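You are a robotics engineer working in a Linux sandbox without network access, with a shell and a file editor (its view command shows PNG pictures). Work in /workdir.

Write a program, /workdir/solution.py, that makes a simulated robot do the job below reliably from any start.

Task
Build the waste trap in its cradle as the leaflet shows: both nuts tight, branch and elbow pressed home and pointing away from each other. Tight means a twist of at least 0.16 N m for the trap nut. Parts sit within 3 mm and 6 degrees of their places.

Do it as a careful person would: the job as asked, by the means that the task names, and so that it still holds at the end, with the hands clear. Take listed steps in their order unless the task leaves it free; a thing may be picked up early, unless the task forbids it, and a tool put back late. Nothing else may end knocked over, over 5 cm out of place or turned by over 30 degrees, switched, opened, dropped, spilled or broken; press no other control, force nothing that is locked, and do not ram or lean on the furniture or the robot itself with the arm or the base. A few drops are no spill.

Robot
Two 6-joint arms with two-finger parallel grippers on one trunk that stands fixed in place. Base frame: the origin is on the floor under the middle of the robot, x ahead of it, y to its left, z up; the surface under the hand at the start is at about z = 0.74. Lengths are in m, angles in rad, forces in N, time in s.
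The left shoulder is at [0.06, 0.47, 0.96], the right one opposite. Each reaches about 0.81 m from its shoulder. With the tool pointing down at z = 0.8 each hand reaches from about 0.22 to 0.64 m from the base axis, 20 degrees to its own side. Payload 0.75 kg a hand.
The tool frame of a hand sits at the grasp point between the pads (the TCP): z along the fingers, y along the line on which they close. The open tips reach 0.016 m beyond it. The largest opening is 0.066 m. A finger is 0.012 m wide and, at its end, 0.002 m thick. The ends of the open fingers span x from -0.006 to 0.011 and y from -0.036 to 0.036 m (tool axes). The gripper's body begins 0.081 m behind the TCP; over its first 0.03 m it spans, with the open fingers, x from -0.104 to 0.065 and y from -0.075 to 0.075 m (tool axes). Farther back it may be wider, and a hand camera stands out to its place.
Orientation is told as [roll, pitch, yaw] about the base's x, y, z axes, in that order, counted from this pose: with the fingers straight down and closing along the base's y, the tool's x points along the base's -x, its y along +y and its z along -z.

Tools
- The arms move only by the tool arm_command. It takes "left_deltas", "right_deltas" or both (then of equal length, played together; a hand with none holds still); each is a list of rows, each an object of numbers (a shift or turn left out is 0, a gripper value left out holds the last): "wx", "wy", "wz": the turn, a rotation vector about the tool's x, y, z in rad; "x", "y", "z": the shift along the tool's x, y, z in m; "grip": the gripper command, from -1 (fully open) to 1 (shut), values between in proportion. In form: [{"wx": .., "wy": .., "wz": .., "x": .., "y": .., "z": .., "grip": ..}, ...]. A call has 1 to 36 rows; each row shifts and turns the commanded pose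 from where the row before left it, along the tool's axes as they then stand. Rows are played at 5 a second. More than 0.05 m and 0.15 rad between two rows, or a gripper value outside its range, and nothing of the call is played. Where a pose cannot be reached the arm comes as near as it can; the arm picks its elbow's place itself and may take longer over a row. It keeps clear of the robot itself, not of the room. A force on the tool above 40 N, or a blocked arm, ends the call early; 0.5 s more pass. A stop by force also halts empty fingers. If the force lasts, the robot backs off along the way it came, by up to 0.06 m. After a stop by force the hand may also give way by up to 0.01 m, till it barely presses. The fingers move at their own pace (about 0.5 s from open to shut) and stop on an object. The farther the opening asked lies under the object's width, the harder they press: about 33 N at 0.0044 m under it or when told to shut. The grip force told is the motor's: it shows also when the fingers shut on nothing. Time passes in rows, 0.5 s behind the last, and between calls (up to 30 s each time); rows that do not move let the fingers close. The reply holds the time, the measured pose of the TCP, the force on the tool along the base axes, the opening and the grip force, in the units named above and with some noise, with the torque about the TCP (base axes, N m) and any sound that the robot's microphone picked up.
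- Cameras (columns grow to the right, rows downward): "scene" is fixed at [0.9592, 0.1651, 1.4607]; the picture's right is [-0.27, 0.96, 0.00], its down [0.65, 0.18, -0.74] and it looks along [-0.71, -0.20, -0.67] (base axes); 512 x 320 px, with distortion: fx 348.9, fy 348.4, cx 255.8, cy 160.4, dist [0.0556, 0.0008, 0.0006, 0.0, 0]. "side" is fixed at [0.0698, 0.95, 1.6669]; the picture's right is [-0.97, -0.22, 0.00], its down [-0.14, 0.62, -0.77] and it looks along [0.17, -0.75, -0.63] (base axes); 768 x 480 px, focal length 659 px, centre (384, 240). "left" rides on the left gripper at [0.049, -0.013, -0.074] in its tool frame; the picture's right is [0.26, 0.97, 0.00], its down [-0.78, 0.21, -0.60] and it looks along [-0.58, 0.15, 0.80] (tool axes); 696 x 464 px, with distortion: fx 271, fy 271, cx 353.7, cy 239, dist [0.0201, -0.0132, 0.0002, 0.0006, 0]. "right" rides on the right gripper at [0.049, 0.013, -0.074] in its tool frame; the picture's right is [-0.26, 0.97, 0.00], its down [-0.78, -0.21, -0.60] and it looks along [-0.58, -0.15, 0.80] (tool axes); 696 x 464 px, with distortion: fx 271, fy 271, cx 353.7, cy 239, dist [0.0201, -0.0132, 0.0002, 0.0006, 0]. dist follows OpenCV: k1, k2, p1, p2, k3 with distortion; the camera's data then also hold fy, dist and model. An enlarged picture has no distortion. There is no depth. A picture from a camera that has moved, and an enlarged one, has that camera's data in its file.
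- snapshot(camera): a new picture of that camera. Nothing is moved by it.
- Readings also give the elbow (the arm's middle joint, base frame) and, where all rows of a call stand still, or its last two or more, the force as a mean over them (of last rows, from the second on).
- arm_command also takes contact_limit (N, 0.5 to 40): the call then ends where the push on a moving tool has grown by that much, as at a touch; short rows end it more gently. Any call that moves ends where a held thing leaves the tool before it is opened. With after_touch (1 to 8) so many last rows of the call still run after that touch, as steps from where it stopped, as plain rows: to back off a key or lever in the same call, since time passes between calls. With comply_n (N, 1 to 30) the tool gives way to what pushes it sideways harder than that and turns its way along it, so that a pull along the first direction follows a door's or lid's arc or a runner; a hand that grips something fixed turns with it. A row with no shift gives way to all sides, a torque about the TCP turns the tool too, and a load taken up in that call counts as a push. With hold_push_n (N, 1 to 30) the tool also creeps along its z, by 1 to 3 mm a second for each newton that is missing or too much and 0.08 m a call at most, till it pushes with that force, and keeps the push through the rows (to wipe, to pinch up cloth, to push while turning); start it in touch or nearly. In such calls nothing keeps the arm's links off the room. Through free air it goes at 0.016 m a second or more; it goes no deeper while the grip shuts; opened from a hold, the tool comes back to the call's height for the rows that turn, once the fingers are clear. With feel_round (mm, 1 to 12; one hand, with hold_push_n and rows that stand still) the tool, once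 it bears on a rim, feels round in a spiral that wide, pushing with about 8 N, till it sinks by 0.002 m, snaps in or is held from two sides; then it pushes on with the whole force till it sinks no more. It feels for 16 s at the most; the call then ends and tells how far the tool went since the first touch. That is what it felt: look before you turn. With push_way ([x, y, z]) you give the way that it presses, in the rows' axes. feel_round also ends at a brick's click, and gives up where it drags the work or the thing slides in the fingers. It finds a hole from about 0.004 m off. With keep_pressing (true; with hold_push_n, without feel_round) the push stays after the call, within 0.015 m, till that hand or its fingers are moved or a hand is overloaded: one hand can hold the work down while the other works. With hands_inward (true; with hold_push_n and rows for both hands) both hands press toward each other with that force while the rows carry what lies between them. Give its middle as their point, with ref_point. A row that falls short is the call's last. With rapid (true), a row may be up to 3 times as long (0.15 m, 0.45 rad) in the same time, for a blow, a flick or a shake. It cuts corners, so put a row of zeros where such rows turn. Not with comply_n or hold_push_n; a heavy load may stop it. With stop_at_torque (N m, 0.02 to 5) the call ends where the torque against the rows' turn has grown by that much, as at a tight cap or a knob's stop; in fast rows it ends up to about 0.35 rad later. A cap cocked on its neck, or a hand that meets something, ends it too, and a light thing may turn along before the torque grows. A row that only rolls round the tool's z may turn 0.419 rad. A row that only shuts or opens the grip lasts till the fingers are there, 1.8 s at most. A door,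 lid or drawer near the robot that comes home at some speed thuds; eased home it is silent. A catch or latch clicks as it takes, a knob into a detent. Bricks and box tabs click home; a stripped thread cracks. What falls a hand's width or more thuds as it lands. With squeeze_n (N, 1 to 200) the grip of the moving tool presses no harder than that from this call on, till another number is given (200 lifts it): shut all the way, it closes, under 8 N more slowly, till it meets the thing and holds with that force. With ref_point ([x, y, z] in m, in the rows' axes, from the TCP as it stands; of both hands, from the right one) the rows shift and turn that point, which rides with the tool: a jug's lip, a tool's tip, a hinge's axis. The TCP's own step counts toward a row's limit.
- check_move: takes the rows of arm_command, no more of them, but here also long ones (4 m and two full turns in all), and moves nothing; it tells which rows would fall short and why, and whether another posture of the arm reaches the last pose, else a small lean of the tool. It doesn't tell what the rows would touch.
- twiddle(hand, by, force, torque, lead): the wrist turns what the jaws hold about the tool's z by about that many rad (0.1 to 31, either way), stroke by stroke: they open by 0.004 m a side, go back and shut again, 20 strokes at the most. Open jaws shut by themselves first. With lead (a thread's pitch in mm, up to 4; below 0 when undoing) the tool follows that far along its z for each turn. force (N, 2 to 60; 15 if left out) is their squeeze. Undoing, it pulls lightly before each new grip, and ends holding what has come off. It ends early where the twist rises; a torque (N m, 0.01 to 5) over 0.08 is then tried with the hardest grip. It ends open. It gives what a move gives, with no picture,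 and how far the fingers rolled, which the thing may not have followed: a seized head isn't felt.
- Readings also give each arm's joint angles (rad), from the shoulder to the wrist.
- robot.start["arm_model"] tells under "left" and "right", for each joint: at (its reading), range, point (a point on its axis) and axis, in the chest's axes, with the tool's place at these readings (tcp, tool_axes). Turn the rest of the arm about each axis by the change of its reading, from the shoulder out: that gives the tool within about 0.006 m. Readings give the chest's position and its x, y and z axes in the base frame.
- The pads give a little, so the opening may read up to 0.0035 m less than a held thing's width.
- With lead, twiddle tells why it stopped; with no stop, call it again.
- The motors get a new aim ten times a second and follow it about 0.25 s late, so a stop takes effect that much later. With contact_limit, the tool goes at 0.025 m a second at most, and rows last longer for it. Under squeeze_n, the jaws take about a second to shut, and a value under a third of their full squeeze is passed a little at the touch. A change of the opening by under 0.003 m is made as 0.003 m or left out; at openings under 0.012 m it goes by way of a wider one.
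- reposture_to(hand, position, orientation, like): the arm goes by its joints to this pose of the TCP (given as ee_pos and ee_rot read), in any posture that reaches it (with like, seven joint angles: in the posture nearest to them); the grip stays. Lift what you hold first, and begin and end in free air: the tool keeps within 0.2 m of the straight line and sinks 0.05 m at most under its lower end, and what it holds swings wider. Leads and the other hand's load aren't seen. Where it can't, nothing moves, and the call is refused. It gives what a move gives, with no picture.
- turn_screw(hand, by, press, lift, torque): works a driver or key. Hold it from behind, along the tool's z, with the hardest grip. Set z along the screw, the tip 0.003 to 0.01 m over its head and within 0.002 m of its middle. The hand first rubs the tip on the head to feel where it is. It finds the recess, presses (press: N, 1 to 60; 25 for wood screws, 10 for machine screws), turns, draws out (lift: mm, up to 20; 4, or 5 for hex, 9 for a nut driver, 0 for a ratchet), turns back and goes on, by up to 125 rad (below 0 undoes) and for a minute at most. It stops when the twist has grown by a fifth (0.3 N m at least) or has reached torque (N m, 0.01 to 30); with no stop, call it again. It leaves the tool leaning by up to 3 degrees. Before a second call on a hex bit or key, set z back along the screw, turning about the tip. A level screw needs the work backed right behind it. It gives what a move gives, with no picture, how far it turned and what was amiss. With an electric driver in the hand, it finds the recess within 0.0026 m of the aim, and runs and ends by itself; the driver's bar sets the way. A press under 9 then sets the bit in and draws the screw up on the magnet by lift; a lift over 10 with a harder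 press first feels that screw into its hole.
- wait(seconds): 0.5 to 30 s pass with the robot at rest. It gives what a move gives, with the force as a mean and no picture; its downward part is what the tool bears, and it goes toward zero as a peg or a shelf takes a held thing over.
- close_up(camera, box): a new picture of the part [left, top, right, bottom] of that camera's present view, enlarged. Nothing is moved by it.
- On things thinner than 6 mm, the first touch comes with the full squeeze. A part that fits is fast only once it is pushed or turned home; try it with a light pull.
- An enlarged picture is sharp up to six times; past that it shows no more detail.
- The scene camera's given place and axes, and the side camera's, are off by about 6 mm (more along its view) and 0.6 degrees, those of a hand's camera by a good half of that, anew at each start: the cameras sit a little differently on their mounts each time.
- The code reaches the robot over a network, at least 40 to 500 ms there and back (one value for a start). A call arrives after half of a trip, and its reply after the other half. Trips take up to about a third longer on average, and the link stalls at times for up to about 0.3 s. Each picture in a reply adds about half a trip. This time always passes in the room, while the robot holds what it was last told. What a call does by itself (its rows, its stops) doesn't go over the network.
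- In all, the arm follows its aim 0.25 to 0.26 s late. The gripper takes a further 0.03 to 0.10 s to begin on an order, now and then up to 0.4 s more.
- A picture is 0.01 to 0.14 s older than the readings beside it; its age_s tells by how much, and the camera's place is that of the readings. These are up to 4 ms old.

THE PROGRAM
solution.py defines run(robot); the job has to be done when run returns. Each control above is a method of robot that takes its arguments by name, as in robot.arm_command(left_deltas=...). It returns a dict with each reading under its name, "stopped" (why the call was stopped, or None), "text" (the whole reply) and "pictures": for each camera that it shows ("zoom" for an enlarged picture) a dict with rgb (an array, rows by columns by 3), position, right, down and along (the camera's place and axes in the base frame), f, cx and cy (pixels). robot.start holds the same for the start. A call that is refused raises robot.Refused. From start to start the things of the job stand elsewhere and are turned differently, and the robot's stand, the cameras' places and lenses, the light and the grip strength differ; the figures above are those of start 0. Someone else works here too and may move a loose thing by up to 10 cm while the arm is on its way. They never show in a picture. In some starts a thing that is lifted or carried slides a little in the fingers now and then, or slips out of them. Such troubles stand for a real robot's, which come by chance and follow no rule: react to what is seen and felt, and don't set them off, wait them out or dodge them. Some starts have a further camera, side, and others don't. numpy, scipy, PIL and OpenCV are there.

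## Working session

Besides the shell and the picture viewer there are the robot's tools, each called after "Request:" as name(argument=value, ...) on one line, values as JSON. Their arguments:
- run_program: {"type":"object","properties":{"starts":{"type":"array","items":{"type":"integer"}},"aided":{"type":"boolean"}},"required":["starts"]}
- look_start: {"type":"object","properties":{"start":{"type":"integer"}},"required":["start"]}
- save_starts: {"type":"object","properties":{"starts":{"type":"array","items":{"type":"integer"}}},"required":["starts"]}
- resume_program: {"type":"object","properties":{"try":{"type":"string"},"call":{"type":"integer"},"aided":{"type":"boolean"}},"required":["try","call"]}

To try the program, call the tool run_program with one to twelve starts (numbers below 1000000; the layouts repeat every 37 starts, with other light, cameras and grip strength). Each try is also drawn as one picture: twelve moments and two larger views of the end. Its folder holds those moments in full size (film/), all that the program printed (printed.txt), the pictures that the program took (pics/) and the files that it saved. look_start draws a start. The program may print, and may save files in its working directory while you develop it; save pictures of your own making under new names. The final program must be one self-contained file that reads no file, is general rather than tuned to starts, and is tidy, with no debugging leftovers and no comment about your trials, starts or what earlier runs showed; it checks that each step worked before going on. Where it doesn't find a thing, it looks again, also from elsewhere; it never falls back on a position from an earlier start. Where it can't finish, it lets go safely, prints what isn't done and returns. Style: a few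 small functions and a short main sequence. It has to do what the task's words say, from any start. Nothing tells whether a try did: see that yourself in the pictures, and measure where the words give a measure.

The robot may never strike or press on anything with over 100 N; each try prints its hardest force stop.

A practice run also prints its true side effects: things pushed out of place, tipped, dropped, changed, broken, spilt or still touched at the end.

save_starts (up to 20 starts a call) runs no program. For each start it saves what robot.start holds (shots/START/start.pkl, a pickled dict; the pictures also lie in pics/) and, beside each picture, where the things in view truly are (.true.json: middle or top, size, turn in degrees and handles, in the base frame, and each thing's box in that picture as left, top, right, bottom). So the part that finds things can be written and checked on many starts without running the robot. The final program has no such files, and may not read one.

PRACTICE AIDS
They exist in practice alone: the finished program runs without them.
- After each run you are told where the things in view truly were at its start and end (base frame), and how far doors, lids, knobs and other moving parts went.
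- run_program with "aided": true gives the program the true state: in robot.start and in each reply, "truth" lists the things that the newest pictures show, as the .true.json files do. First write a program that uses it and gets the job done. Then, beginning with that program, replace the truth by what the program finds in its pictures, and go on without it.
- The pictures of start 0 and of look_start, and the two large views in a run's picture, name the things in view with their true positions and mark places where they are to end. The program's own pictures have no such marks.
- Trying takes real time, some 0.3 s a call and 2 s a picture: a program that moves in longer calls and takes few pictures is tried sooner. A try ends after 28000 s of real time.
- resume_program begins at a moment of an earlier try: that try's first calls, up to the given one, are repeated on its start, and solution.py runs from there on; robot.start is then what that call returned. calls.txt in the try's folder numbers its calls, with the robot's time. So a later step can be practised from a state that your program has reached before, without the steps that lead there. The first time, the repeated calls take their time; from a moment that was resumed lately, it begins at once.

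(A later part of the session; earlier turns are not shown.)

```bash
cd /workdir && cat src/60_finding.py src/70_planning.py
```

```text
# ---------------------------------------------------------------- finding the parts

ANY_TURN = pose(Rotation.random(5000, random_state=0).as_matrix())
WIDE = (90, 0, 606, 344)
BEND_BELLY = box_points((-22, -60, -70), (22, 60, -38))


def resting(view, shape, point, floor, turns):
    """Poses of a shape that rests at a height with its middle in line with a point."""
    heights = floor - ((shape.skin[::4] - shape.middle) @ turns[:, 2, :3].T).min(0)
    return shift(view.ground(view.project(point), heights)) @ turns @ shift(-shape.middle)


def outline_guesses(view, shape, point, floor, blob):
    """The resting poses whose outlines agree best with a blob."""
    poses = resting(view, shape, point, floor, ANY_TURN if shape in (BRANCH, ELBOW) else ANY_TURN[:1500])
    facing = shift(view.eye) @ swing(Z, point - view.eye)
    cell = 4 * MM / norm(point - view.eye)
    local = apply(inv(facing) @ poses, shape.skin)
    u, v = np.moveaxis(np.int32(local[..., :2] / local[..., 2:] / cell + 18).clip(0, 35), -1, 0)
    outlines = np.zeros((len(poses), 36, 36), bool)
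    outlines[np.arange(len(poses))[:, None], u, v] = True
    outlines = np.float32(ndimage.binary_closing(outlines, np.ones((1, 2, 2)))).reshape(len(poses), -1)
    moves, cells = np.mgrid[-4:5, -4:5].reshape(2, -1).T, np.mgrid[-17.5:18, -17.5:18].reshape(2, -1).T
    rays = np.insert((moves[:, None] + cells) * cell, 2, 1, axis=-1)
    seen = np.float32(view.sample(blob, apply(facing, rays)))
    shared = outlines @ seen.T
    overlap = shared / (outlines.sum(1)[:, None] + seen.sum(1) - shared)
    return [Thing(shape, shift(facing[:3, :2] @ moves[overlap[i].argmax()] * 4 * MM) @ poses[i])
            for i in np.argsort(-overlap.max(1))[:60]]


def identify(bench, view, point, red):
    """Which part makes the blob at a point, and how it lies."""
    def rated(thing, score):
        covered = (view.cover(thing) & blob).sum() / max(blob.sum(), 1)
        return thing, score * min(covered / .85, 1) * min(view.share(thing, known) / .8, 1) * bench.bears(thing)

    found, known = blobs(bench, view, red), bench.things()
    if not found:
        return None
    point, blob = min(found, key=lambda blob: norm(blob[0] - point))
    floor = np.interp(box_distance(apply(inv(bench.bend.at), point)[:2], *FIXTURES[0, :, :2]), (-.03, .02), (BOARD, TABLE))
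    for lying in (False, True):
        results = []
        for shape in [shape for shape in bench.missing(*bench.loose) if (shape is WASHER) == red]:
            if lying:
                guesses = best_of([result for guess in outline_guesses(view, shape, point, floor, blob)
                                   for result in view.slide(guess, .006, known, (-.12, 0, .12))], 10)
            else:
                guesses = view.slide(Thing(shape, resting(view, shape, point, floor, np.eye(4)[None])[0]), .06, known)
                guesses += [result for guess, _ in guesses for result in view.slide(guess, .02, known)]
            results += [rated(*view.refine(guess, known)) for guess, _ in guesses]
        results += [rated(*view.orient(view.track(thing, known)[0], known)) for thing, _ in best_of(results, 1 + 3 * lying)]
        for thing, score in best_of(results, 1):
            log('identify', lying, point, [(NAMES[t.shape], round(c, 2)) for t, c in best_of(results, 4)])
            if score > (.55 if lying else .63):
                return thing
    return None


def blobs(bench, view, red):
    """Pale or red patches over the table that nothing known explains: their places and pixels."""
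    pixels = np.dstack(np.meshgrid(*map(np.arange, view.free.shape[::-1])))
    ground = view.ground(pixels, BOARD)
    ahead, across, _ = np.moveaxis(apply(inv(bench.bend.at), ground), -1, 0)
    area = ((ground - view.eye) @ view.at[:3, 2] / view.f) ** 2
    mask = np.uint8(view.red if red else view.pale) & (np.abs(across) < .47) & (ahead > -.26)
    mask &= view.ground(pixels, PLATFORM[1][2])[..., 0] > PLATFORM[1][0] + .008
    labels = cv2.connectedComponents(mask)[1]
    beyond, cut = (np.bincount(labels.ravel(), weights.ravel())[labels] for weights in (
        area * (ahead > .2), 1 - cv2.erode(view.free, np.ones((3, 3)))))
    mask &= ~((beyond > np.where(cut > 0, 5e-4, 6e-3)) & (ahead > .14))
    cv2.fillConvexPoly(mask, view.hull(apply(bench.bend.at, BEND_BELLY)), 0)
    for thing in bench.things():
        mask &= 1 - view.cover(thing, 3 * MM)
    count, labels = cv2.connectedComponents(mask if red else cv2.morphologyEx(mask, cv2.MORPH_OPEN, np.ones((3, 3))))
    sizes = np.bincount(labels.ravel(), area.ravel(), count)
    return [(view.ground(pixels[labels == i].mean(0), BOARD + .025), np.uint8(labels == i))
            for i in 1 + np.argsort(-sizes[1:]) if sizes[i] > (1.5e-4 if red else 5e-4)]


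def relook(bench, arm, thing, span=.03):
    """Corrects a thing's pose from a new picture. Tells whether it is there, or None if it is hidden."""
    view, others = arm.look(thing.skin, span * .7 + .006), bench.around(thing)
    if view.share(thing, others) < .3:
        return None
    seen, score = view.orient(view.track(thing, others, span)[0], others)
    there = is_real(view, seen, score) and bool(bench.bears(seen) or not bench.bears(thing))
    log('relook', NAMES[thing.shape], there, '%.2f' % score, (seen.middle - thing.middle) * 1e3, seen.middle * 1e3); draw(view, [seen], 'relook')
    if there:
        thing.at = steadied(seen, thing.at)
    return there


def follow(bench, arm):
    """Looks at the trap and, if the loose board has slid, shifts all that is known along with it."""
    trap = Thing(bench.joined(*bench.built), bench.bend.at)
    others = bench.newest + ([Thing(arm.load.shape, arm.tool @ arm.load.at)] if arm.load else [])
    for span in (.03, .1):
        view = arm.look(trap.skin, span)
        places = [view.ground(view.project(guess.middle), trap.middle[2]) for guess, _ in view.slide(trap, span, others)]
        seen, score = best_of([view.fit(Thing(trap.shape, shift(place - trap.middle) @ trap.at), others,
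                                        (4, 2.5, 1.6, 1, .6), (.02, .006)) for place in [trap.middle, *places]], 1)[0]
        moved, turned = seen.middle - trap.middle, rotvec(seen.at @ inv(trap.at))
        log('FOLLOW %.2f' % score, moved * 1e3, turned / DEG); draw(view, [seen], 'follow')
        if score > .5 and abs(moved[2]) < .006:
            for thing in bench.things() if norm(moved[:2]) > .004 else ():
                thing.at = shift(moved * [1, 1, 0]) @ about(trap.middle, turn(Z, turned[2])) @ thing.at
            return


def steadied(thing, before):
    """A fitted pose, set upright if it nearly is, and without a turn that leaves the shape the same."""
    axis = thing.at[:3, 2]
    if thing.shape in (LONG_PIPE, SHORT_PIPE, WASHER) and axis @ [-.3, 0, 1] < 0:
        axis = -axis
    R = thing.at if thing.shape in (BRANCH, ELBOW) else before
    R = swing(R[:3, 2], Z if angle_between(axis, Z) < 4 * DEG else axis) @ pose(R[:3, :3])
    return shift(thing.middle) @ R @ shift(-thing.shape.middle)


def is_real(view, thing, score):
    """Whether a fit is good and has its shape's colour."""
    pixels = (view.cover(thing) & view.free) > 0
    coloured = view.red if thing.shape is WASHER else view.paleness > .35
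    return bool(score > .45 and pixels.any() and coloured[pixels].mean() > .1)


def inspect(bench, spot, distance, swivel=0):
    """Looks at a spot, forgets the parts that have left it, and makes out new ones. Returns the doubtful places."""
    arm, doubts = bench.nearest_arm(spot), []
    arm.grip(OPEN)
    bench.travel(arm, bench.viewpoint(arm, spot, distance, 0, swivel))
    for thing in list(bench.loose):
        if norm(thing.middle - spot) < .1 and relook(bench, arm, thing) is False:
            bench.loose.remove(thing)
    if not bench.missing():
        return doubts
    view = arm.look(box=WIDE); draw(view, bench.things(), 'wide')
    for red in (True, False):
        for point, _ in blobs(bench, view, red):
            if norm(point - spot) < .16 and any((shape is WASHER) == red for shape in bench.missing()):
                zoom = arm.look(point + .06 * np.r_[np.eye(3), -np.eye(3)], .015)
                thing = identify(bench, zoom, point, red); draw(zoom, [thing] if thing else [], 'ident')
                if not thing:
                    doubts.append(point)
                elif all(other.distance(thing.skin).min() > -.002 or norm(other.middle - thing.middle) > .035
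                         for other in bench.things()):
                    bench.loose.append(thing)
    return doubts


def survey(bench, start, enough):
    """Looks over the bench, outward from a point and then from other sides, till enough is known."""
    for swivel, distance in ((0, .3), (40, .24), (-40, .24)):
        queue, spot = [apply(bench.bend.at, [x, y, -.085]) for x in (-.14, -.02, .1) for y in (-.3, -.1, .1, .3)], start
        while queue and not enough():
            spot = queue.pop(int(np.argmin([norm((other - spot) * [1, 2, 1]) for other in queue])))
            for point in inspect(bench, spot, distance, swivel):
                if not enough() and all(thing.distance(point) > .02 for thing in bench.things()):
                    inspect(bench, point, .2, -swivel)


def locate(bench, shape, near, suits):
    """A loose part of a shape, freshly seen. Of two, both must be found; one that lies on the work goes first."""
    for _ in range(3):
        survey(bench, near, lambda: shape not in bench.missing())
        loose = [thing for thing in bench.loose if thing.shape is shape]
        if shape in bench.missing() or not loose:
            break
        thing = min(loose, key=lambda thing: (bench.bears(thing), not suits(thing), norm(thing.middle - near)))
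        inspect(bench, thing.middle, .2)
        if thing in bench.loose:
            return thing
        near = thing.middle
    raise Trouble("it is nowhere to be seen")


def find_bend(bench):
    """Finds the bend in wide pictures of the bench, roughly."""
    for y in (.07, -.07, .2, -.2):
        spot = np.array([.47, y, .82])
        arm = bench.nearest_arm(spot)
        bench.travel(arm, bench.viewpoint(arm, spot, .33))
        view = arm.look(box=WIDE)
        guesses = [result for x in np.arange(.34, .68, .08) for y in np.arange(-.28, .3, .08) for result in
                   view.slide(Thing(BEND, shift([x, y, RIM])), .045, spins=(-.3, -.15, 0, .15, .3))]
        for guess, _ in best_of(guesses, 4):
            view = arm.look(guess.skin, .04)
            seen, score = view.track(guess)
            log('find bend', score, view.share(seen), seen.at[:3, 3]); draw(view, [seen], 'bend')
            if score > .62 and view.share(seen) > .7 and seen.at[2, 2] > .98 and abs(seen.at[2, 3] - RIM) < .03:
                bench.bend.at = shift([*seen.at[:2, 3], RIM]) @ turn(Z, np.arctan(seen.at[1, 0] / seen.at[0, 0]))
                return
    raise Trouble("the bend is nowhere to be seen")


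def calibrate(bench):
    """Finds the offsets of the joints and the true place of the bend. Tells on which side its blue band is."""
    sights, blue = [], np.zeros(2)
    for arm in bench.arms:
        backdrops = []
        for distance, tilt, swivel, roll in ((.24, 0, 0, 0), (.17, 30, 40, 0), (.17, 10, 0, 90), (.17, 10, 0, -90),
                                             (.17, 30, -40, 0), (.15, 20, 0, 0)):
            bench.travel(arm, bench.viewpoint(arm, bench.bend.middle, distance, tilt, swivel, roll))
            if len(backdrops) < 2:
                backdrops.append(arm.look(box=(150, 140, 546, 404)))
                if len(backdrops) == 2:
                    arm.find_fingers(backdrops)
            view = arm.look(bench.bend.skin, .03)
            seen, score = view.track(bench.bend, span=.04)
            log('bend', score, (seen.at[:3, 3] - bench.bend.at[:3, 3]) * 1e3)
            if score > .62:
                sights.append((arm, arm.q, inv(view.at) @ seen.at))
                adjust(bench, sights)
                for i, y in enumerate((.045, -.045)):
                    band = apply(seen.at, [0, y, -.025])
                    blue[i] += view.sample(view.paleness, band + .024 * unit((view.eye - band) * [1, 1, 0]))
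    log('blue', blue)
    if len(sights) < 6:
        raise Trouble("the bend can't be seen well enough")
    return 1 if blue[0] > blue[1] else -1


def adjust(bench, sights):
    """Sets the joint offsets and the bend's pose that agree best with all sights of it."""
    def misfit(x):
        bias, bend = dict(zip(bench.arms, x[:12].reshape(2, 6))), shift(x[12:15]) @ turn(Z, x[15])
        errors = np.array([inv(bend) @ arm.kin.tool(q + bias[arm]) @ arm.mount @ seen for arm, q, seen in sights])
        return np.r_[errors[:, :3, 3].ravel() / MM, rotvec(errors).ravel() / (.5 * DEG),
                     x[:12] / np.tile([.015, .008, .012, .04, .025, .04], 2), (x[14] - RIM) / .002]

    x = np.r_[np.zeros(12), bench.bend.at[:3, 3], 0]
    fit = least_squares(misfit, x, loss="soft_l1", x_scale=.01); x = fit.x
    if len(sights) > 10: log('calib', x * 1e3, np.sqrt(np.mean(fit.fun ** 2)))
    bench.arms[0].bias, bench.arms[1].bias = x[:12].reshape(2, 6)
    bench.bend.at = shift(x[12:15]) @ turn(Z, x[15])


# ---------------------------------------------------------------- choosing a grasp

# A part meets its base at the point `mouth` (in the base's frame) in the pose `rest`, and goes `depth` farther.
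Seat = collections.namedtuple("Seat", "base mouth depth rest", defaults=[np.eye(4)])
# A grasp is the tool's pose in the part's frame; `swing` is how far it can turn the part.
Grasp = collections.namedtuple("Grasp", "arm at width wrist cost swing", defaults=[1, 0, 0])
CRAMPED = 20  # the cost of a way on which the hand may brush something

AROUND = turn(Z, np.arange(0, 360, 15) * DEG)
BACK = shift(-.045 * Z)
SPARE = .016
PAD, TIP = np.array([[3, 0, 5], [4, 0, 16]]) * MM
STATIONS = {  # round stretches that the pads can hold: middle, axis, diameter, turns about the axis
    LONG_PIPE: [((0, 0, 84), Z, 40, AROUND), ((0, 0, 62), Z, 40, AROUND)], SHORT_PIPE: [((0, 0, 53), Z, 40, AROUND)],
    WASHER: [], NUT: [((0, 0, 15), Z, 56, AROUND)],
    BRANCH: [((0, 0, 12), Z, 50, AROUND), ((0, 0, 32), Z, 46, AROUND), ((0, 0, 57), Z, 52, AROUND)],
    ELBOW: [((0, 0, 12), Z, 50, AROUND), ((35, 0, 46), X, 48, AROUND), ((3, 0, 33), Z, 45, AROUND[::12]),
            ((8, 0, 38), Z, 45, AROUND[::12])]}
WALLS = {WASHER: [(22.2, 3.2, 3.6)], NUT: [(24, 13, 7.2)]}  # walls to pinch: radius, the tips' height, thickness


def opening(width):
    return min(width + SPARE, OPEN)


def tips_at(point, tilts):
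    """Leaning tool poses that have the fingertips' lowest corner at a point."""
    return shift(point) @ leaning(tilts) @ shift(-TIP - np.outer(np.tanh(4 * tilts), X) * 2.5 * MM)


@functools.cache
def grasps(shape):
    """For each width at which a part can be held: the tool poses for it, in the part's frame."""
    families = []
    for middle, axis, width, turns in STATIONS[shape]:
        tools = (shift(np.multiply(middle, MM)) @ swing(Z, axis) @ turns[:, None]
                 @ leaning(np.arange(-180, 180, 7.5) * DEG) @ shift(-PAD)).reshape(-1, 4, 4)
        tools = tools[shape.distance(apply(tools, hand_points((width + 2) * MM))).min(1) > 0]
        for back in (0, .012, .024, .036):
            tools = tools[shape.distance(apply(tools, hand_points(opening(width * MM)) - back * Z)).min(1) > .0025]
        families.append((width * MM, tools))
    for radius, height, thickness in np.multiply(WALLS.get(shape, []), MM):
        pinches = np.concatenate([tips_at([0, y, height], np.arange(-30, 46, 7.5) * DEG) for y in (radius, -radius)])
        families.append((thickness, (AROUND[:, None] @ pinches).reshape(-1, 4, 4)))
    return families


def pitch(grasp):
    return np.arctan2(-grasp[..., 2, 0], -grasp[..., 2, 2])


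def trouble_of(bench, arm, stages, gap, target, skip=(), wrists=(1, -1)):
    """For series of tool poses (stages x options): how awkward each is, and the wrist's better bend."""
    ease = np.array([arm.kin.ease(stages, wrist).min(0) for wrist in wrists])
    cost = np.where(ease.max(0) > .15, 3 * (1 - ease.max(0).clip(0, 1.2) / 1.2) ** 2, np.inf)
    for stage in stages[:2]:
        reached = np.isfinite(cost)
        if reached.any():
            room = bench.clearance(stage[reached], hand_points(gap), skip, slack=.008)
            cost[reached] += np.where(room > -.01, ((.012 - room).clip(0) / .009) ** 2 + CRAMPED * (room < -.002), np.inf)
    reached = np.isfinite(cost)
    cameras = stages[0][reached] @ arm.mount
    _, down, along = apply(inv(cameras), target).T
    cost[reached] += 1.5 * bench.shaded(cameras[:, :3, 3], target, skip) + 8 * (-down / along - .45).clip(0, .5)
    return cost, np.array(wrists)[ease.argmax(0)]


def novelty_cost(bench, tools):
    """Makes the grasps dearer that were tried on this part before."""
    return sum(2 * (norm(rotvec(tools @ inv(tried)), axis=1) < 25 * DEG) for tried in bench.tried_grasps)


def placing(bench, arm, grasp, width, seat, skip=()):
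    """For grasps: how awkward the best way to the seat is, with the tool's pose at its mouth and the wrist's bend."""
    mouth = apply(seat.base.at, seat.mouth)
    tools = (shift(mouth) @ AROUND[:, None] @ seat.rest @ grasp).reshape(-1, 4, 4)
    depth, skip = (0, (*skip, seat.base)) if width < .005 else (seat.depth, skip)
    deep = shift(-depth * Z) @ tools
    cost, wrist = trouble_of(bench, arm, np.array([deep, deep @ BACK, shift(.02 * Z) @ tools]), opening(width),
                             mouth - depth * Z, skip)
    cost = cost.reshape(len(AROUND), -1) + .3 * (1 - AROUND[:, :1, 0]) * (not np.allclose(seat.rest[:3, :3], np.eye(3)))
    best = cost.argmin(0) * len(grasp) + np.arange(len(grasp))
    return cost.min(0), tools[best], wrist[best]


def plan(bench, thing, seat):
    """The arm and grasp that suit both the part where it lies and its seat, if there are any."""
    best, least = None, np.inf
    for arm, (width, poses) in itertools.product(bench.arms, grasps(thing.shape)):
        tools = thing.at @ poses
        cost, wrist = trouble_of(bench, arm, np.array([tools, tools @ BACK, shift(.03 * Z) @ tools]), opening(width),
                                 thing.middle, (thing,))
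        cost += .5 * np.hypot(1, pitch(poses) / (20 * DEG) - .6) + .6 * (pitch(poses) < 0) + 3 * (width < .01)
        shut = bench.clearance(tools, np.vstack(finger_points(width, [TIP[2]])), (thing,))
        cost += novelty_cost(bench, tools) + ((.003 - shut).clip(0) / MM) ** 2
        chosen = [i for i in np.argsort(cost)[:60] if cost[i] < least]
        if chosen:
            cost = cost[chosen] + placing(bench, arm, poses[chosen], width, seat, (thing,))[0]
            if cost.min() < least:
                i, least = chosen[cost.argmin()], cost.min()
                best = Grasp(arm, poses[i], width, wrist[i], least)
    if best: log('plan', NAMES[thing.shape], best.arm.name, 'cost %.1f' % least, 'pitch %.0f' % (pitch(best.at) / DEG), 'lean %.0f' % (angle_between((thing.at @ best.at)[:3, 2], -Z) / DEG), apply(best.at, PAD) * 1e3, best.wrist)
    return best


def swing_plan(bench, thing, angle=0):
    """The grasp from above that turns an upright part farthest toward an angle."""
    best, parts = None, np.linspace(0, 1, int(abs(angle) / (10 * DEG)) + 2)
    for arm, (width, poses) in itertools.product(bench.arms, grasps(thing.shape)[:len(STATIONS[thing.shape])]):
        poses = poses[(pitch(poses) > -.1) & (poses[:, 2, 2] < -.55) & (np.abs(poses[:, 2, 1]) < .1)]
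        tools = thing.at @ turn(Z, parts * angle)[:, None] @ poses
        stages = np.array([tools, [tools[0] @ BACK, *tools[1:]]]).reshape(2, -1, 4, 4)
        cost = trouble_of(bench, arm, stages, opening(width), thing.middle, (thing,), (1,))[0].reshape(len(parts), -1)
        cost[1:][np.abs(np.diff(arm.joints(tools, 1), axis=0)).max(-1) > .5] = np.inf
        cost = (np.maximum.accumulate(cost) - 4 * np.sqrt(parts)[:, None] + pitch(poses) + 10 * width
                + 60 * norm(apply(poses, PAD)[:, :2], axis=1) + .3 * novelty_cost(bench, tools[0]))[1:]
        if cost.size and cost.min() < (best.cost if best else np.inf):
            step, i = np.unravel_index(cost.argmin(), cost.shape)
            best = Grasp(arm, poses[i], width, 1, cost.min(), parts[step + 1] * angle)
    if best: log('swing', NAMES[thing.shape], best.arm.name, '%.0f of %.0f' % (best.swing / DEG, angle / DEG), 'pitch %.0f' % (pitch(best.at) / DEG), '%.1f' % best.cost, apply(best.at, PAD) * 1e3)
    return best


def poke_plan(bench, base, height, gap, drop, rider):
    """The way for both fingertips down along a part from a height; one is to meet the rider's high side."""
    poses = (AROUND[:, None] @ tips_at(height * Z, np.arange(0, 46, 7.5) * DEG)).reshape(-1, 4, 4)
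    tools, best = base.at @ poses, None
    for arm in bench.arms:
        stages = np.array([shift(-drop * Z) @ tools, tools, tools @ BACK])
        cost = trouble_of(bench, arm, stages, gap, rider.middle, (base, rider), (1,))[0]
        cost += 2 * pitch(poses) - 5 * np.abs(tools[:, :3, 1] @ rider.at[:3, 2])
        if cost.min() < (best.cost if best else np.inf):
            best = Grasp(arm, poses[cost.argmin()], gap - SPARE, 1, cost.min())
    if best: log('poke', best.arm.name, 'pitch %.0f' % (pitch(best.at) / DEG), '%.1f' % best.cost)
    return best


def spare_seats(bench, thing):
    """Free places on the board for a part, upright or lying as it does; the handiest first."""
    spots = np.array([[x, y, BOARD - RIM] for x in np.arange(-.16, .09, .02) for y in np.arange(-.3, .31, .02)])
    places = apply(bench.bend.at, spots)
    room = bench.distance(places[:, None] + apply(AROUND[:, None], [[.025, 0, .007], [.05, 0, .007]]).reshape(-1, 3))
    spots = spots[np.argsort(norm(places[:, :2] - [.33, 0], axis=1) + (room.min(1) < .0065))]
    lying = turn(Z, np.pi - np.arctan2(thing.at[1, 2], thing.at[0, 2])) @ pose(thing.at[:3, :3])
    lying = shift([*-apply(lying, thing.shape.middle)[:2], -apply(lying, thing.shape.skin)[:, 2].min()]) @ lying
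    return [Seat(bench.bend, spot, 0, rest) for rest in (np.eye(4), lying) for spot in spots[:24:4]]
```

```bash
cd /workdir && cat src/80_handling.py src/90_main.py
```

```text
# ---------------------------------------------------------------- picking and placing

def reach(bench, thing, planner):
    """Sets the open fingers about a part, planning anew till it is seen to lie as expected. Returns the grasp."""
    for _ in range(5):
        grasp = planner()
        if not grasp:
            raise Trouble("no hand can get at it")
        arm, planned = grasp.arm, thing.at @ grasp.at
        arm.grip(opening(grasp.width))
        bench.travel(arm, arm.joints(planned @ BACK, grasp.wrist))
        watch(bench, arm, thing, .03)
        change = inv(planned) @ thing.at @ grasp.at
        if norm(change[:3, 3]) < .012 and norm(rotvec(change)) < 9 * DEG:
            break
    else:
        raise Trouble("it looks different from each side")
    bench.tried_grasps.append(planned)
    move_to(arm, thing.at @ grasp.at @ shift(-.022 * Z))
    planned = thing.at @ grasp.at
    watch(bench, arm, thing)
    if norm(rotvec(inv(planned) @ thing.at @ grasp.at)) > 20 * DEG:
        raise Trouble("it does not lie as it seemed to")
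    move_to(arm, thing.at @ grasp.at @ shift(-.004 * (grasp.width < .01) * Z))
    align(bench, thing, grasp)
    return grasp


def watch(bench, arm, thing, span=.012):
    if relook(bench, arm, thing, span) is False and relook(bench, arm, thing, 2 * span) is False:
        raise Trouble("it is no longer where it was")


def move_to(arm, T):
    if not arm.glide(arm.line(T, .006)):
        raise Trouble("the hand met something")


def align(bench, thing, grasp):
    """Corrects the fingers till they are seen at their place about a part."""
    arm, within = grasp.arm, np.array([2.5, 2, .7] if grasp.width < .005 else [2.5, 2.5, 2.5]) * MM
    for attempt in range(14):
        relook(bench, arm, thing, .012)
        miss = apply(inv(arm.tool) @ thing.at @ grasp.at, TIP) - TIP
        log('  miss', miss * 1e3)
        if (np.abs(miss) < within * (1 + attempt / 12)).all():
            return
        if norm(miss) > .007:
            move_to(arm, thing.at @ grasp.at)
        else:
            arm.nudge(thing.at @ grasp.at, apply(arm.tool, TIP))
    raise Trouble("the fingers do not get to their place")


def clasp(grasp, squeeze=200):
    grasp.arm.grip(0, squeeze_n=squeeze); st(grasp.arm, 'shut')
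    if not max(grasp.width - .009, .001) < grasp.arm.gap < 1.06 * grasp.width + .002:
        raise Trouble("the fingers did not close on it")


def let_go(arm):
    """Opens the fingers and draws them clear. From a pinch they open wide, which frees a tip that is wedged in."""
    pinch, arm.load = arm.gap < .01, None
    arm.grip(.029 if pinch else opening(arm.gap + .002))
    arm.glide(arm.line(shift(.03 * Z) @ arm.tool if pinch else arm.tool @ BACK, .005), free=False)


def carried(arm):
    """The load where it is now."""
    if arm.gap < .001:
        arm.load = None
        raise Trouble("it has slipped out of the fingers")
    return Thing(arm.load.shape, arm.tool @ arm.load.at)


def sight(bench, arm, seat=None):
    """Corrects the load's pose in the hand from a picture. Tells where that shows the seat's mouth."""
    load = carried(arm)
    others, mouth = bench.around(load), apply(seat.base.at, seat.mouth) if seat else load.middle
    view = arm.look(np.vstack([load.skin, mouth + WASHER.skin - .02 * Z]), .015)
    results = [view.fit(load, others)]
    for angle in np.array([0, -12, 12, -25, 25]) * DEG if results[0][1] < .62 else ():
        pivot = arm.tool @ about(PAD, turn(Y, angle)) @ inv(arm.tool)
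        seen, score = view.track(Thing(load.shape, pivot @ load.at), others, .012)
        results.append((seen, score - .04))
    load, score = best_of(results, 1)[0]
    log('  load %.2f' % score, 'gap', arm.gap, (inv(arm.tool) @ load.at - arm.load.at)[:3, 3] * 1e3, load.at[:2, 2] / DEG)
    if score > .38:
        arm.load.at = inv(arm.tool) @ load.at
    if seat:
        others = [load, *bench.around(seat.base)]
        base, score = (view.fit(seat.base, others, freedom=(.002, .008)) if seat.base is bench.bend else
                       view.track(seat.base, others, .01))
        seen = apply(base.at, seat.mouth)
        log('  base %.2f' % score, (seen - mouth) * 1e3, base.at[:2, 2] / DEG)
        if score > .3 and abs(seen[2] - mouth[2]) < .005:
            mouth = seen
    draw(view, [load] + ([base] if seat else []), 'sight', bench)
    return mouth


def pick(bench, thing, seat):
    """Lifts a loose part in a grasp that suits a seat. Returns the arm."""
    grasp = reach(bench, thing, lambda: plan(bench, thing, seat))
    arm = grasp.arm
    clasp(grasp)
    bench.loose.remove(thing)
    arm.load = Thing(thing.shape, inv(arm.tool) @ thing.at)
    arm.glide(arm.line(shift(.03 * Z) @ arm.tool))
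    sight(bench, arm)
    return arm


def carry(bench, arm, seats):
    """Brings the load over the handiest of some seats, and returns that seat."""
    ways = [placing(bench, arm, inv(arm.load.at)[None], arm.gap, seat) for seat in seats]
    i = np.argmin([cost[0] + .5 * i for i, (cost, _, _) in enumerate(ways)])
    (cost,), (tool,), (wrist,) = ways[i]
    if not np.isfinite(cost):
        raise Trouble("it can't be brought to its seat as it is held")
    log('carry', i, cost, wrist, 'lean %.0f' % (angle_between(tool[:3, 2], -Z) / DEG), 'yaw %.0f' % (yaw_of(tool @ arm.load.at) / DEG))
    bench.travel(arm, arm.joints(shift(.024 * Z) @ tool, wrist))
    return seats[i]


def lower(bench, arm, seat):
    """Guides the load onto its base by sight and down along it. A washer is only started, and slides on by itself;
    if it tips in the fingers, it has caught on the rim and is lifted again."""
    pushes, soft = 0, arm.load.shape is WASHER
    for attempt in range(60):
        mouth, load = sight(bench, arm, seat), carried(arm)
        lip = (load.at @ inv(seat.rest))[:3, 3]
        aside, height = norm((lip - mouth)[:2]), lip[2] - mouth[2]
        over = shift(mouth - lip) @ about(lip, swing(load.at[:3, 2], Z)) @ arm.tool
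        if not attempt or not pushes and height > .0005:
            hanging = arm.load.at[:3, 2]
        caught = soft and angle_between(hanging, arm.load.at[:3, 2]) > (1.2 + attempt / 20) * DEG
        log('lower', (lip - mouth) * 1e3, ((arm.aim - arm.q) * 1e3).round(), 'tip %.1f' % (angle_between(hanging, arm.load.at[:3, 2]) / DEG))
        if soft and pushes and not caught and aside < .002 and height < min(-.0025 + .0004 * pushes, -.0011):
            return
        if not soft and height < -.0035 and aside < min(-height, .006):
            depth = seat.depth - .008 * (load.shape in (BRANCH, ELBOW))
            return arm.glide(arm.line(shift(-depth * Z) @ over, .004), free=False)
        if height > .009 or aside > .005:
            arm.glide(arm.line(shift((.006 if height > .009 else .012) * Z) @ over, .004), free=height > .002)
            pushes = 0
        elif pushes < 4 and not caught and aside < (.003 if height < -.001 else .0016 if pushes else .0011):
            arm.nudge(shift(min(height - .002, -.002 if soft else -.004) * Z) @ over, lip)
            pushes += 1
        else:
            arm.nudge(shift(.0025 * Z) @ over, lip)
            pushes = 0
    raise Trouble("it does not find its seat")


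def put_down(bench, arm, seats):
    """Sets the load on the board, as a loose part."""
    seat = carry(bench, arm, seats)
    sight(bench, arm)
    load = carried(arm)
    level = about(load.middle, swing(load.at[:3, :3] @ seat.rest[2, :3], Z))
    arm.glide(arm.line(shift((BOARD - apply(level, load.skin)[:, 2].min()) * Z) @ level @ arm.tool, .004), free=False)
    st(arm, 'put down'); log((carried(arm).skin[:, 2].min() - BOARD) * 1e3)
    bench.loose.append(carried(arm))
    let_go(arm)


def free_hands(bench):
    """Leaves the hands empty and clear of the work."""
    for arm in bench.arms:
        with contextlib.suppress(Trouble):
            if arm.load:
                arm.glide(arm.line(shift(.03 * Z) @ arm.tool, .006), free=False)
                put_down(bench, arm, spare_seats(bench, carried(arm)))
        with contextlib.suppress(Trouble):
            if not is_parked(arm):
                let_go(arm)
                bench.steer(arm, parking(arm))


def relay(bench, thing):
    """Moves a part to where it is easier to take."""
    seats = spare_seats(bench, thing)
    plans = [plan(bench, thing, seat) for seat in seats]
    i = np.argmin([grasp.cost + .5 * i if grasp else np.inf for i, grasp in enumerate(plans)])
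    log('RELAY', i, seats[i].mouth)
    put_down(bench, pick(bench, thing, seats[i]), seats[i:] + seats[:i])


def bring(bench, shape, seat):
    """Finds a part and sets it on its base, by way of the board if no single grasp will do."""
    def handy(part):
        grasp = plan(bench, part, seat)
        return bool(grasp) and grasp.cost < CRAMPED

    for relays_left in (2, 1, 0):
        thing = locate(bench, shape, apply(seat.base.at, seat.mouth), handy)
        if handy(thing) or not relays_left:
            break
        relay(bench, thing)
    arm = pick(bench, thing, seat)
    carry(bench, arm, [seat])
    follow(bench, arm)
    lower(bench, arm, seat); st(arm, 'down')
    bench.newest = [carried(arm)]
    let_go(arm)


def shortfall(thing, seat):
    """How far a part on its base is above its place."""
    return (thing.at @ inv(seat.rest))[2, 3] - apply(seat.base.at, seat.mouth)[2] + seat.depth


def on_seat(bench, shape, seat):
    """Looks for a part on its base, if need be from several sides. One that only lies on top counts as loose."""
    places = np.array([shift(seat.rest[:3, 3] - depth * Z) @ around for depth in np.arange(seat.depth + .001, -.004, -.006)
                       for around in (AROUND if shape is ELBOW else AROUND[:1])])
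    for swivel in (0, 45, -45):
        target = apply(seat.base.at, seat.mouth) + apply(places, shape.middle).mean(0)
        arm = bench.nearest_arm(target)
        arm.grip(OPEN)
        bench.travel(arm, bench.viewpoint(arm, target, .19, 20, swivel))
        follow(bench, arm)
        mouth, others = apply(seat.base.at, seat.mouth), [seat.base, *bench.around(seat.base, *bench.newest)]
        poses = shift(mouth) @ places
        view = arm.look(apply(poses, shape.skin[::9]).reshape(-1, 3), .015)
        seen, score = best_of([view.fit(Thing(shape, at), others, (4, 2.5, 1.6, 1, .6, .4), (.004, lean))
                               for at in poses for lean in ((.01, .3) if shape is WASHER else (.1,))], 1)[0]
        seen, score = view.orient(seen, others)
        log('SEAT', NAMES[shape], '%.2f' % score, (seen.at[:2, 3] - mouth[:2]) * 1e3, 'short %.1f' % (shortfall(seen, seat) * 1e3), seen.at[:2, 2] / DEG, 'yaw %.1f' % (yaw_of(inv(seat.rest) @ seen.at) / DEG)); draw(view, [seen], 'seat', bench)
        if is_real(view, seen, score - .05):
            seen.at = steadied(seen, seen.at)
            high_side = shortfall(seen, seat) + .021 * norm(seen.at[:2, 2])
            seated = norm(seen.at[:2, 3] - mouth[:2]) < .009 and high_side < seat.depth - .0015
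            bench.newest = [seen] if seated else []
            bench.loose += [] if seated else [seen]
            return seen if seated else None
    bench.newest = []
    return None


# ---------------------------------------------------------------- finishing a part on its base

def yaw_of(T):
    return np.arctan2(T[1, 0], T[0, 0])


def arc(arm, thing, angle, drop=0):
    """Joint angles that swing the tool about a part's upright axis."""
    parts = np.linspace(0, 1, int(abs(angle) / .12) + 2)[1:]
    return arm.joints(shift(-drop * parts[:, None] * Z) @ about(thing.at[:3, 3], turn(Z, angle * parts)) @ arm.tool)


def sink(bench, thing, seat):
    """Tells whether a part is down. If not, it is taken again and eased down."""
    if shortfall(thing, seat) < .004:
        return True
    grasp = reach(bench, thing, lambda: swing_plan(bench, thing))
    clasp(grasp)
    grasp.arm.glide(grasp.arm.line(shift(-shortfall(thing, seat) * Z) @ grasp.arm.tool, .004), free=False)
    let_go(grasp.arm)
    return False


def shove(bench, washer, seat):
    """Tells whether a washer is down. If not, a fingertip on either side of the pipe pushes it there."""
    if shortfall(washer, seat) < .007:
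        return True
    pipe, top = seat.base, apply(inv(seat.base.at), washer.skin)[:, 2].max()
    drop = top - (seat.mouth[2] - seat.depth) - .008
    arm = reach(bench, pipe, lambda: poke_plan(bench, pipe, top + .004, .044, drop, washer)).arm
    start = arm.tool
    for depth in (*np.arange(.014, drop, .02), drop):
        arm.glide(arm.line(shift(-depth * Z) @ start, .004), free=False); st(arm, 'shoved')
        if arm.tool[2, 3] > start[2, 3] - depth + .005:
            break
    let_go(arm)
    return False


def stroke(arm, path, twists):
    """Turns a nut along a path. Tells whether it met a firm twist; `twists` gathers the readings of free running."""
    for piece in np.array_split(path, (len(path) + 6) // 7):
        whole = arm.glide(piece, free=False, stop_at_torque=.22)
        twist = arm.reply[arm.name + "_moment"][2]
        log('   piece', whole, twist, arm.gap)
        if not whole or twist > np.median(twists or [.2]) + .22:
            return whole or "torque" in (arm.reply["stopped"] or "")
        twists.append(twist)
    return False


def tighten(bench, nut, seat):
    """Screws a nut down, stroke by stroke, till it is deep on its thread and firm in two strokes running."""
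    if shortfall(nut, seat) > .006:
        return sink(bench, nut, seat)
    grasp = reach(bench, nut, lambda: swing_plan(bench, nut, -240 * DEG))
    arm, twists, firm, top = grasp.arm, [], 0, nut.at[2, 3]
    for _ in range(int(10 * np.pi / -grasp.swing) + 4):
        clasp(grasp, 15)
        angle = max(grasp.swing, -35 * DEG) if firm else grasp.swing
        path = np.vstack([arm.q, arc(arm, nut, angle, -.003 * angle / (2 * np.pi))])
        firm = firm + 1 if stroke(arm, path[1:], twists) else 0
        done = norm(path - arm.q, axis=1).argmin()
        st(arm, 'stroke %d/%d h %.1f firm %d' % (done, len(path), (nut.at[2, 3] - RIM) * 1e3, firm))
        if firm > 1 and nut.at[2, 3] < max(RIM - .007, top - .0055):
            let_go(arm)
            return True
        arm.grip(OPEN)
        arm.glide(path[done::-1])
        align(bench, nut, grasp)
    raise Trouble("it does not get tight")


def twist(bench, thing, seat):
    """Turns a part on its pipe till it points the right way. Ends holding it; returns the arm."""
    def miss():
        return yaw_of(seat.rest @ inv(thing.at))

    for _ in range(6):
        grasp = reach(bench, thing, lambda: swing_plan(bench, thing, miss()))
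        clasp(grasp)
        arm, angle = grasp.arm, np.clip(miss(), min(grasp.swing, 0) - .1, max(grasp.swing, 0) + .1)
        for _ in range(5):
            before = arm.tool
            arm.glide(arc(arm, thing, angle), free=False)
            thing.at = thing.at @ turn(Z, rotvec(arm.tool @ inv(before))[2])
            relook(bench, arm, thing, .012)
            angle = miss(); st(arm, 'twisted %.1f' % (angle / DEG))
            if abs(angle) < 1.5 * DEG:
                return arm
            if abs(angle) > 12 * DEG:
                break
        let_go(arm)
    raise Trouble("it can't be turned to its place")


def press(arm):
    """Pushes harder and harder till a snap is heard, or with all that the arm gives. Tells whether the hand held."""
    start = arm.tool[2, 3]
    for force in (8, 14, 18, 22, 26, 30):
        arm.push(force); st(arm, 'press %d' % force)
        snapped, slipped = "snap" in arm.reply["text"], arm.tool[2, 3] < start - .035
        if snapped or slipped or arm.reply["stopped"]:
            break
    arm.relax()
    return snapped or not slipped


def press_home(bench, thing, seat):
    """Aims the branch or the elbow and presses it home: the elbow in the grip, the branch with the tips in its bore."""
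    arm = twist(bench, thing, seat)
    if thing.shape is BRANCH:
        let_go(arm)
        arm = reach(bench, thing, lambda: poke_plan(bench, thing, .068, .028, .016, thing)).arm
        try:
            pressed = press(arm)
        finally:
            arm.grip(.012)
            arm.glide(arm.line(shift(.04 * Z) @ arm.tool, .005), free=False)
    else:
        pressed = press(arm)
        let_go(arm)
    thing = on_seat(bench, thing.shape, seat)
    return pressed and thing and shortfall(thing, seat) < .003 and abs(yaw_of(inv(seat.rest) @ thing.at)) < 4 * DEG


# ---------------------------------------------------------------- the job

def install(bench, shape, seat, finish):
    """Brings a part to its seat and finishes it there; each further try goes by what is seen on the seat."""
    bench.tried_grasps, troubles = [], collections.Counter()
    for attempt in range(14):
        try:
            thing = on_seat(bench, shape, seat) if attempt else None
            if not thing:
                bring(bench, shape, seat)
            elif finish(bench, thing, seat):
                bench.built.append(bench.newest.pop())
                save_state(bench, NAMES[shape])
                return bench.built[-1]
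        except Trouble as trouble:
            log('TROUBLE', NAMES[shape], trouble); print('trouble', NAMES[shape], trouble)
            troubles[str(trouble)] += 1
            if troubles[str(trouble)] > 3:
                raise
            free_hands(bench)
    raise Trouble("it does not stay in its place")


def build(bench):
    """Follows the leaflet: pipes, washers, nuts, branch, elbow. The long pipe goes over the blue band."""
    find_bend(bench)
    side = calibrate(bench); save_state(bench, 'calibrated')
    ways, lengths = (side, -side), (.105, .072)
    pipes = [install(bench, shape, Seat(bench.bend, .045 * way * Y, .03), sink)
             for shape, way in zip((LONG_PIPE, SHORT_PIPE), ways)]
    for pipe, length in zip(pipes, lengths):
        install(bench, WASHER, Seat(pipe, length * Z, length - .03), shove)
    for pipe, length in zip(pipes, lengths):
        install(bench, NUT, Seat(pipe, length * Z, length - .0475, shift(-.0195 * Z)), tighten)
    for shape, pipe, length, way in zip((BRANCH, ELBOW), pipes, lengths, ways):
        outward = turn(Z, yaw_of(bench.bend.at) + way * np.pi / 2)
        install(bench, shape, Seat(pipe, length * Z, .02, outward), press_home)


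STEPS = ["long pipe", "short pipe", "first washer", "second washer", "first nut", "second nut", "branch", "elbow"]


def run(robot):
    bench = Bench(robot)
    try:
        build(bench)
    except Trouble as trouble:
        step, *rest = STEPS[len(bench.built):]
        print(f"Not done: {step} ({trouble})", *rest, sep=", ")
    finally:
        free_hands(bench)
```

```bash
cd /workdir && cat dev/rec.py dev/g.py dev/vw.py dev/lg.sh dev/build.sh dev/x15.py; ls runs | tail -30
```

```text
import pickle, time
np.set_printoptions(precision=2,suppress=True,linewidth=200)
LOG=open('log.txt','w')
def log(*a): print(*a,file=LOG,flush=True)
NP=[0]
ROBOT=[None]; VIEWS=open('views.pkl','wb')
def draw(view,things,tag='',bench=None):
    im=view.rgb[...,::-1].copy(); n=ROBOT[0]._n-1
    for th in things:
        P,_=view.visible(th,[o for o in things if o is not th]+([o for o in bench.around(th) if norm(o.middle-th.middle)>.015 or o.shape is not th.shape] if bench else []))
        for u in view.project(apply(th.at,P)): cv2.circle(im,tuple(np.rint(u*16).astype(int)),10,(0,255,0),-1,cv2.LINE_AA,4)
    cv2.imwrite(f'v{n:03d}_{tag}.jpg',im); log('   #',n,tag)
    pickle.dump(dict(n=n,tag=tag,at=view.at,f=view.f,centre=view.centre,tint=view.tint,free=np.packbits(view.free),things=[(NAMES.get(t.shape,'bend'),t.at) for t in things],known=[(NAMES[t.shape],t.at) for t in bench.things()] if bench else []),VIEWS); VIEWS.flush()
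def save_state(b,tag=''):
    n=b.arms[0].robot._n-1; log('== state',n,tag)
    pickle.dump(dict(arms=[{k:(v.__dict__ if k=='kin' else v) for k,v in a.__dict__.items() if k not in('robot','load')} for a in b.arms],bend=b.bend.at,loose=[(NAMES[t.shape],t.at) for t in b.loose],built=[(NAMES[t.shape],t.at) for t in b.built]),open('state%d.pkl'%n,'wb'))
def load_state(robot,path):
    d=pickle.load(open(path,'rb')); b=Bench.__new__(Bench); b.arms=[]; S={v:k for k,v in NAMES.items()}
    for x in d['arms']:
        a=Arm.__new__(Arm); a.__dict__.update(x); a.kin=Kinematics.__new__(Kinematics); a.kin.__dict__.update(x['kin']); a.robot=robot; a.load=a.nudged=None; b.arms.append(a)
    b.newest=[]; b.tried_grasps=[]; b.bend=Thing(BEND,d['bend']); b.loose=[Thing(S[n],T) for n,T in d['loose']]; b.built=[Thing(S[n],T) for n,T in d['built']]; return b
NAMES={LONG_PIPE:'long',SHORT_PIPE:'short',WASHER:'washer',NUT:'nut',BRANCH:'branch',ELBOW:'elbow',BEND:'bend'}
def st(arm,tag=''):
    r=arm.reply; n=arm.name
    log(tag,'t',r['t'],'tcp',arm.tool[:3,3]*1e3,'lead',((arm.aim-arm.q)*1e3).round(),'F',r[n+'_contact_force'],'M',r[n+'_moment'],'gap',r[n+'_finger_gap'],r[n+'_finger_force'],r['stopped'] or '',*[l for l in r['text'].split('\n') if 'sound' in l or 'heard' in l])
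def guard(f):
    def run(robot):
        ROBOT[0]=robot
        try: f(robot)
        except Exception: import traceback; log(traceback.format_exc())
    return run
def say(r): log('   >>',[l for l in r['text'].split('\n') if not l.startswith(('left_', 'right_', 'chest', 't:'))])
run = guard(run)
# offline access to the views of a run: V=views('031_start10'); v,things,known=V(870)
import sys,glob,os,pickle,json,re
sys.path.insert(0,'/workdir/dev')
exec(''.join(open(f).read() for f in sorted(glob.glob('/workdir/src/*.py'))))
np.set_printoptions(precision=2,suppress=True,linewidth=200)
NAMES={LONG_PIPE:'long',SHORT_PIPE:'short',WASHER:'washer',NUT:'nut',BRANCH:'branch',ELBOW:'elbow',BEND:'bend'}
SH={v:k for k,v in NAMES.items()}
def log(*a): print(*a)
def draw(*a,**k): pass
def views(run):
    d='/workdir/runs/'+run
    calls=[int(l.split()[0]) for l in open(d+'/calls.txt') if 'close_up' in l]
    pics=sorted(glob.glob(d+'/pics/*_zoom.png'),key=lambda f:int(os.path.basename(f).split('_')[0]))
    pic=dict(zip(calls[len(calls)-len(pics):],pics)); recs={}
    f=open(d+'/views.pkl','rb')
    while True:
        try: r=pickle.load(f)
        except EOFError: break
        recs[r['n']]=r
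    off=next(o for o in range(3000) if all(n+o in pic for n in recs)); pic={k-off:v for k,v in pic.items()}
    def get(n):
        r=recs[n]; rgb=cv2.imread(pic[n])[...,::-1].copy()
        v=View(dict(rgb=rgb,f=r['f'],cx=r['centre'][0]+.5,cy=r['centre'][1]+.5),r['at'],(),r['tint'])
        v.free=np.unpackbits(r['free'])[:v.free.size].reshape(v.free.shape)
        return v,[Thing(SH[a],T) for a,T in r['things']],[Thing(SH[a],T) for a,T in r['known']]
    get.pic=pic; get.recs=recs
    return get
def paint(view,things,others=(),col=(0,255,0)):
    im=view.rgb[...,::-1].copy()
    for th in things:
        P,_=view.visible(th,[o for o in [*things,*others] if o is not th])
        for u in view.project(apply(th.at,P)): cv2.circle(im,tuple(np.rint(u*16).astype(int)),12,col,-1,cv2.LINE_AA,4)
    return im
from mont import mont
if __name__=='__main__':   # vw.py RUN cols width n... : montage of raw pictures
    V=views(sys.argv[1]); mont([V.pic[int(n)] for n in sys.argv[4:]],'/tmp/m.png',int(sys.argv[2]),int(sys.argv[3]))
#!/bin/bash
# lg.sh RUN FROM TO : compact log between picture call numbers
awk -v a=$2 -v b=$3 '/^   # /{n=$2; if(n>=a&&n<=b) printf " #%s\n", n; next} n>=a-1 && n<b {printf "%s | ", $0}' runs/$1/log.txt | sed 's/lead \[[^]]*\]//g; s/np.float64//g' | tr -s ' ' | cut -c1-${4:-260}
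#!/bin/bash
cd /workdir; cat src/*.py "$@" > solution.py
@guard
def run(robot):
    bench=load_state(robot,'/workdir/runs/031_start23/state158.pkl'); arm=bench.arms[1]
    arm.note(robot.start); arm.aim=arm.q+np.array([-1,-23,-5,1,1,1])*1e-3; pipe=bench.built[0]
    bench.loose.remove(min([t for t in bench.loose if t.shape is WASHER],key=lambda t:norm(t.middle-[.448,.055,.77])))
    let_go(arm); seat=Seat(pipe,.105*Z,.075)
    w=on_seat(bench,WASHER,seat); log(w)
    if w and shove(bench,w,seat): return
    install(bench,WASHER,seat,shove)
    install(bench,WASHER,Seat(bench.built[1],.072*Z,.042),shove)
    free_hands(bench)
030_start2
030_start4
031_start0
031_start10
031_start2
031_start23
031_start4
031_start7
032_start23
033_start23
034_start10
034_start5
034_start6
034_start9
035_start23
036_start23
037_start23
038_start23
039_start23
040_start23
041_start1
041_start10
041_start12
041_start15
041_start20
041_start23
041_start3
041_start30
041_start4
041_start7
```

```bash
cd /workdir && grep -n "== state\|TROUBLE\|RELAY\|REFUSED\|STOP" runs/041_start30/log.txt | cut -c1-220 | head -60
```

```text
20:== state 33 calibrated
87:== state 99 long
139:== state 139 short
180:== state 173 washer
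449:TROUBLE washer it does not find its seat
535:== state 393 washer
675:STOP stopped in row 5 (left hand): the torque grew by the amount asked; the commanded pose is now the measured one ["left joints allow a turn about the tool's z of: [1.92, -4.014]", 'stopped in row 5 (left hand): the
697:STOP stopped in row 3 (left hand): the torque grew by the amount asked; the commanded pose is now the measured one ["left joints allow a turn about the tool's z of: [4.712, -1.222]", 'stopped in row 3 (left hand): th
700:== state 555 nut
835:STOP stopped in row 3 (right hand): the torque grew by the amount asked; the commanded pose is now the measured one ["right joints allow a turn about the tool's z of: [4.538, -1.396]", 'stopped in row 3 (right hand):
838:== state 672 nut
897:TROUBLE branch it is no longer where it was
928:STOP None ["left hand out of reach, approached as far as the arm can: row 1 (row 1: the arm would meet the robot's body; short by 0.023 m and 0.017 rad)", "left joints allow a turn about the tool's z of: [0.0, 0.0]"]
976:TROUBLE branch it is no longer where it was
1001:STOP None ["right hand out of reach, approached as far as the arm can: row 4 (row 4: the arm would meet the robot's body; short by 0.003 m and 0.0 rad)", "right joints allow a turn about the tool's z of: [0.0, -1.04
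1002:TROUBLE branch the hand met something
1033:REFUSED it found no way there; nothing moved [0.38 0.12 1.14] [-0.54 -0.81  0.55 -0.83  1.92 -1.62]
1072:TROUBLE branch it is no longer where it was
1155:REFUSED it found no way there; nothing moved [ 0.18 -0.42  0.88] [-0.25 -1.74  2.5   0.41  1.17 -2.4 ]
1156:REFUSED it found no way there; nothing moved [ 0.18 -0.42  0.88] [-0.25 -1.74  2.5   0.41  1.17 -2.4 ]
1157:REFUSED it found no way there; nothing moved [ 0.18 -0.42  0.88] [-0.25 -1.74  2.5   0.41  1.17 -2.4 ]
1158:REFUSED it found no way there; nothing moved [ 0.19 -0.42  0.89] [-0.1  -1.73  2.44  0.34  1.16 -2.  ]
1159:TROUBLE branch the right arm can't go there: it found no way there; nothing moved
1254:REFUSED it found no way there; nothing moved [ 0.18 -0.43  0.88] [-0.28 -1.75  2.51  0.4   1.18 -2.41]
1255:REFUSED it found no way there; nothing moved [ 0.18 -0.43  0.88] [-0.28 -1.75  2.51  0.4   1.18 -2.41]
1256:REFUSED it found no way there; nothing moved [ 0.18 -0.43  0.88] [-0.28 -1.75  2.51  0.4   1.18 -2.41]
1257:REFUSED it found no way there; nothing moved [ 0.19 -0.42  0.89] [-0.13 -1.74  2.44  0.34  1.17 -2.01]
1258:TROUBLE branch the right arm can't go there: it found no way there; nothing moved
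1348:REFUSED it found no way there; nothing moved [ 0.18 -0.43  0.88] [-0.28 -1.75  2.51  0.4   1.17 -2.4 ]
1349:REFUSED it found no way there; nothing moved [ 0.18 -0.43  0.88] [-0.28 -1.75  2.51  0.4   1.17 -2.4 ]
1350:REFUSED it found no way there; nothing moved [ 0.18 -0.43  0.88] [-0.28 -1.75  2.51  0.4   1.17 -2.4 ]
1351:REFUSED it found no way there; nothing moved [ 0.19 -0.42  0.89] [-0.12 -1.74  2.44  0.34  1.17 -2.01]
1352:TROUBLE branch the right arm can't go there: it found no way there; nothing moved
1448:REFUSED it found no way there; nothing moved [ 0.18 -0.43  0.88] [-0.27 -1.75  2.51  0.4   1.17 -2.4 ]
1449:REFUSED it found no way there; nothing moved [ 0.18 -0.43  0.88] [-0.27 -1.75  2.51  0.4   1.17 -2.4 ]
1450:REFUSED it found no way there; nothing moved [ 0.18 -0.43  0.88] [-0.27 -1.75  2.51  0.4   1.17 -2.4 ]
1451:REFUSED it found no way there; nothing moved [ 0.19 -0.42  0.89] [-0.11 -1.74  2.44  0.34  1.17 -2.01]
1452:TROUBLE branch the right arm can't go there: it found no way there; nothing moved
```

```bash
cd /workdir && grep -n "== state\|TROUBLE\|RELAY\|REFUSED\|STOP" runs/041_start10/log.txt | cut -c1-220 | head -30; echo; grep -n "== state\|TROUBLE\|RELAY\|REFUSED\|STOP" runs/041_start3/log.txt | cut -c1-220 | head -30
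```

```text
20:== state 33 calibrated
71:== state 77 long
140:== state 154 short
247:== state 231 washer
478:TROUBLE washer it is nowhere to be seen
607:TROUBLE washer it is nowhere to be seen
755:TROUBLE washer it is nowhere to be seen
884:TROUBLE washer it is nowhere to be seen

20:== state 34 calibrated
96:== state 111 long
143:== state 146 short
197:== state 189 washer
264:== state 235 washer
306:RELAY 0 [-0.16  0.06 -0.1 ]
321:STOP None ['right hand out of reach, approached as far as the arm can: row 1 (row 1: joint 2 at its end (1 is at the shoulder); short by 0.003 m and 0.0 rad)', "right joints allow a turn about the tool's z of: [4.014
322:TROUBLE nut the hand met something
338:RELAY 0 [-0.16  0.06 -0.1 ]
339:TROUBLE nut no hand can get at it
355:RELAY 0 [-0.16  0.06 -0.1 ]
356:TROUBLE nut no hand can get at it
372:RELAY 0 [-0.16  0.06 -0.1 ]
373:TROUBLE nut no hand can get at it
389:RELAY 0 [-0.16  0.06 -0.1 ]
390:TROUBLE nut no hand can get at it
```

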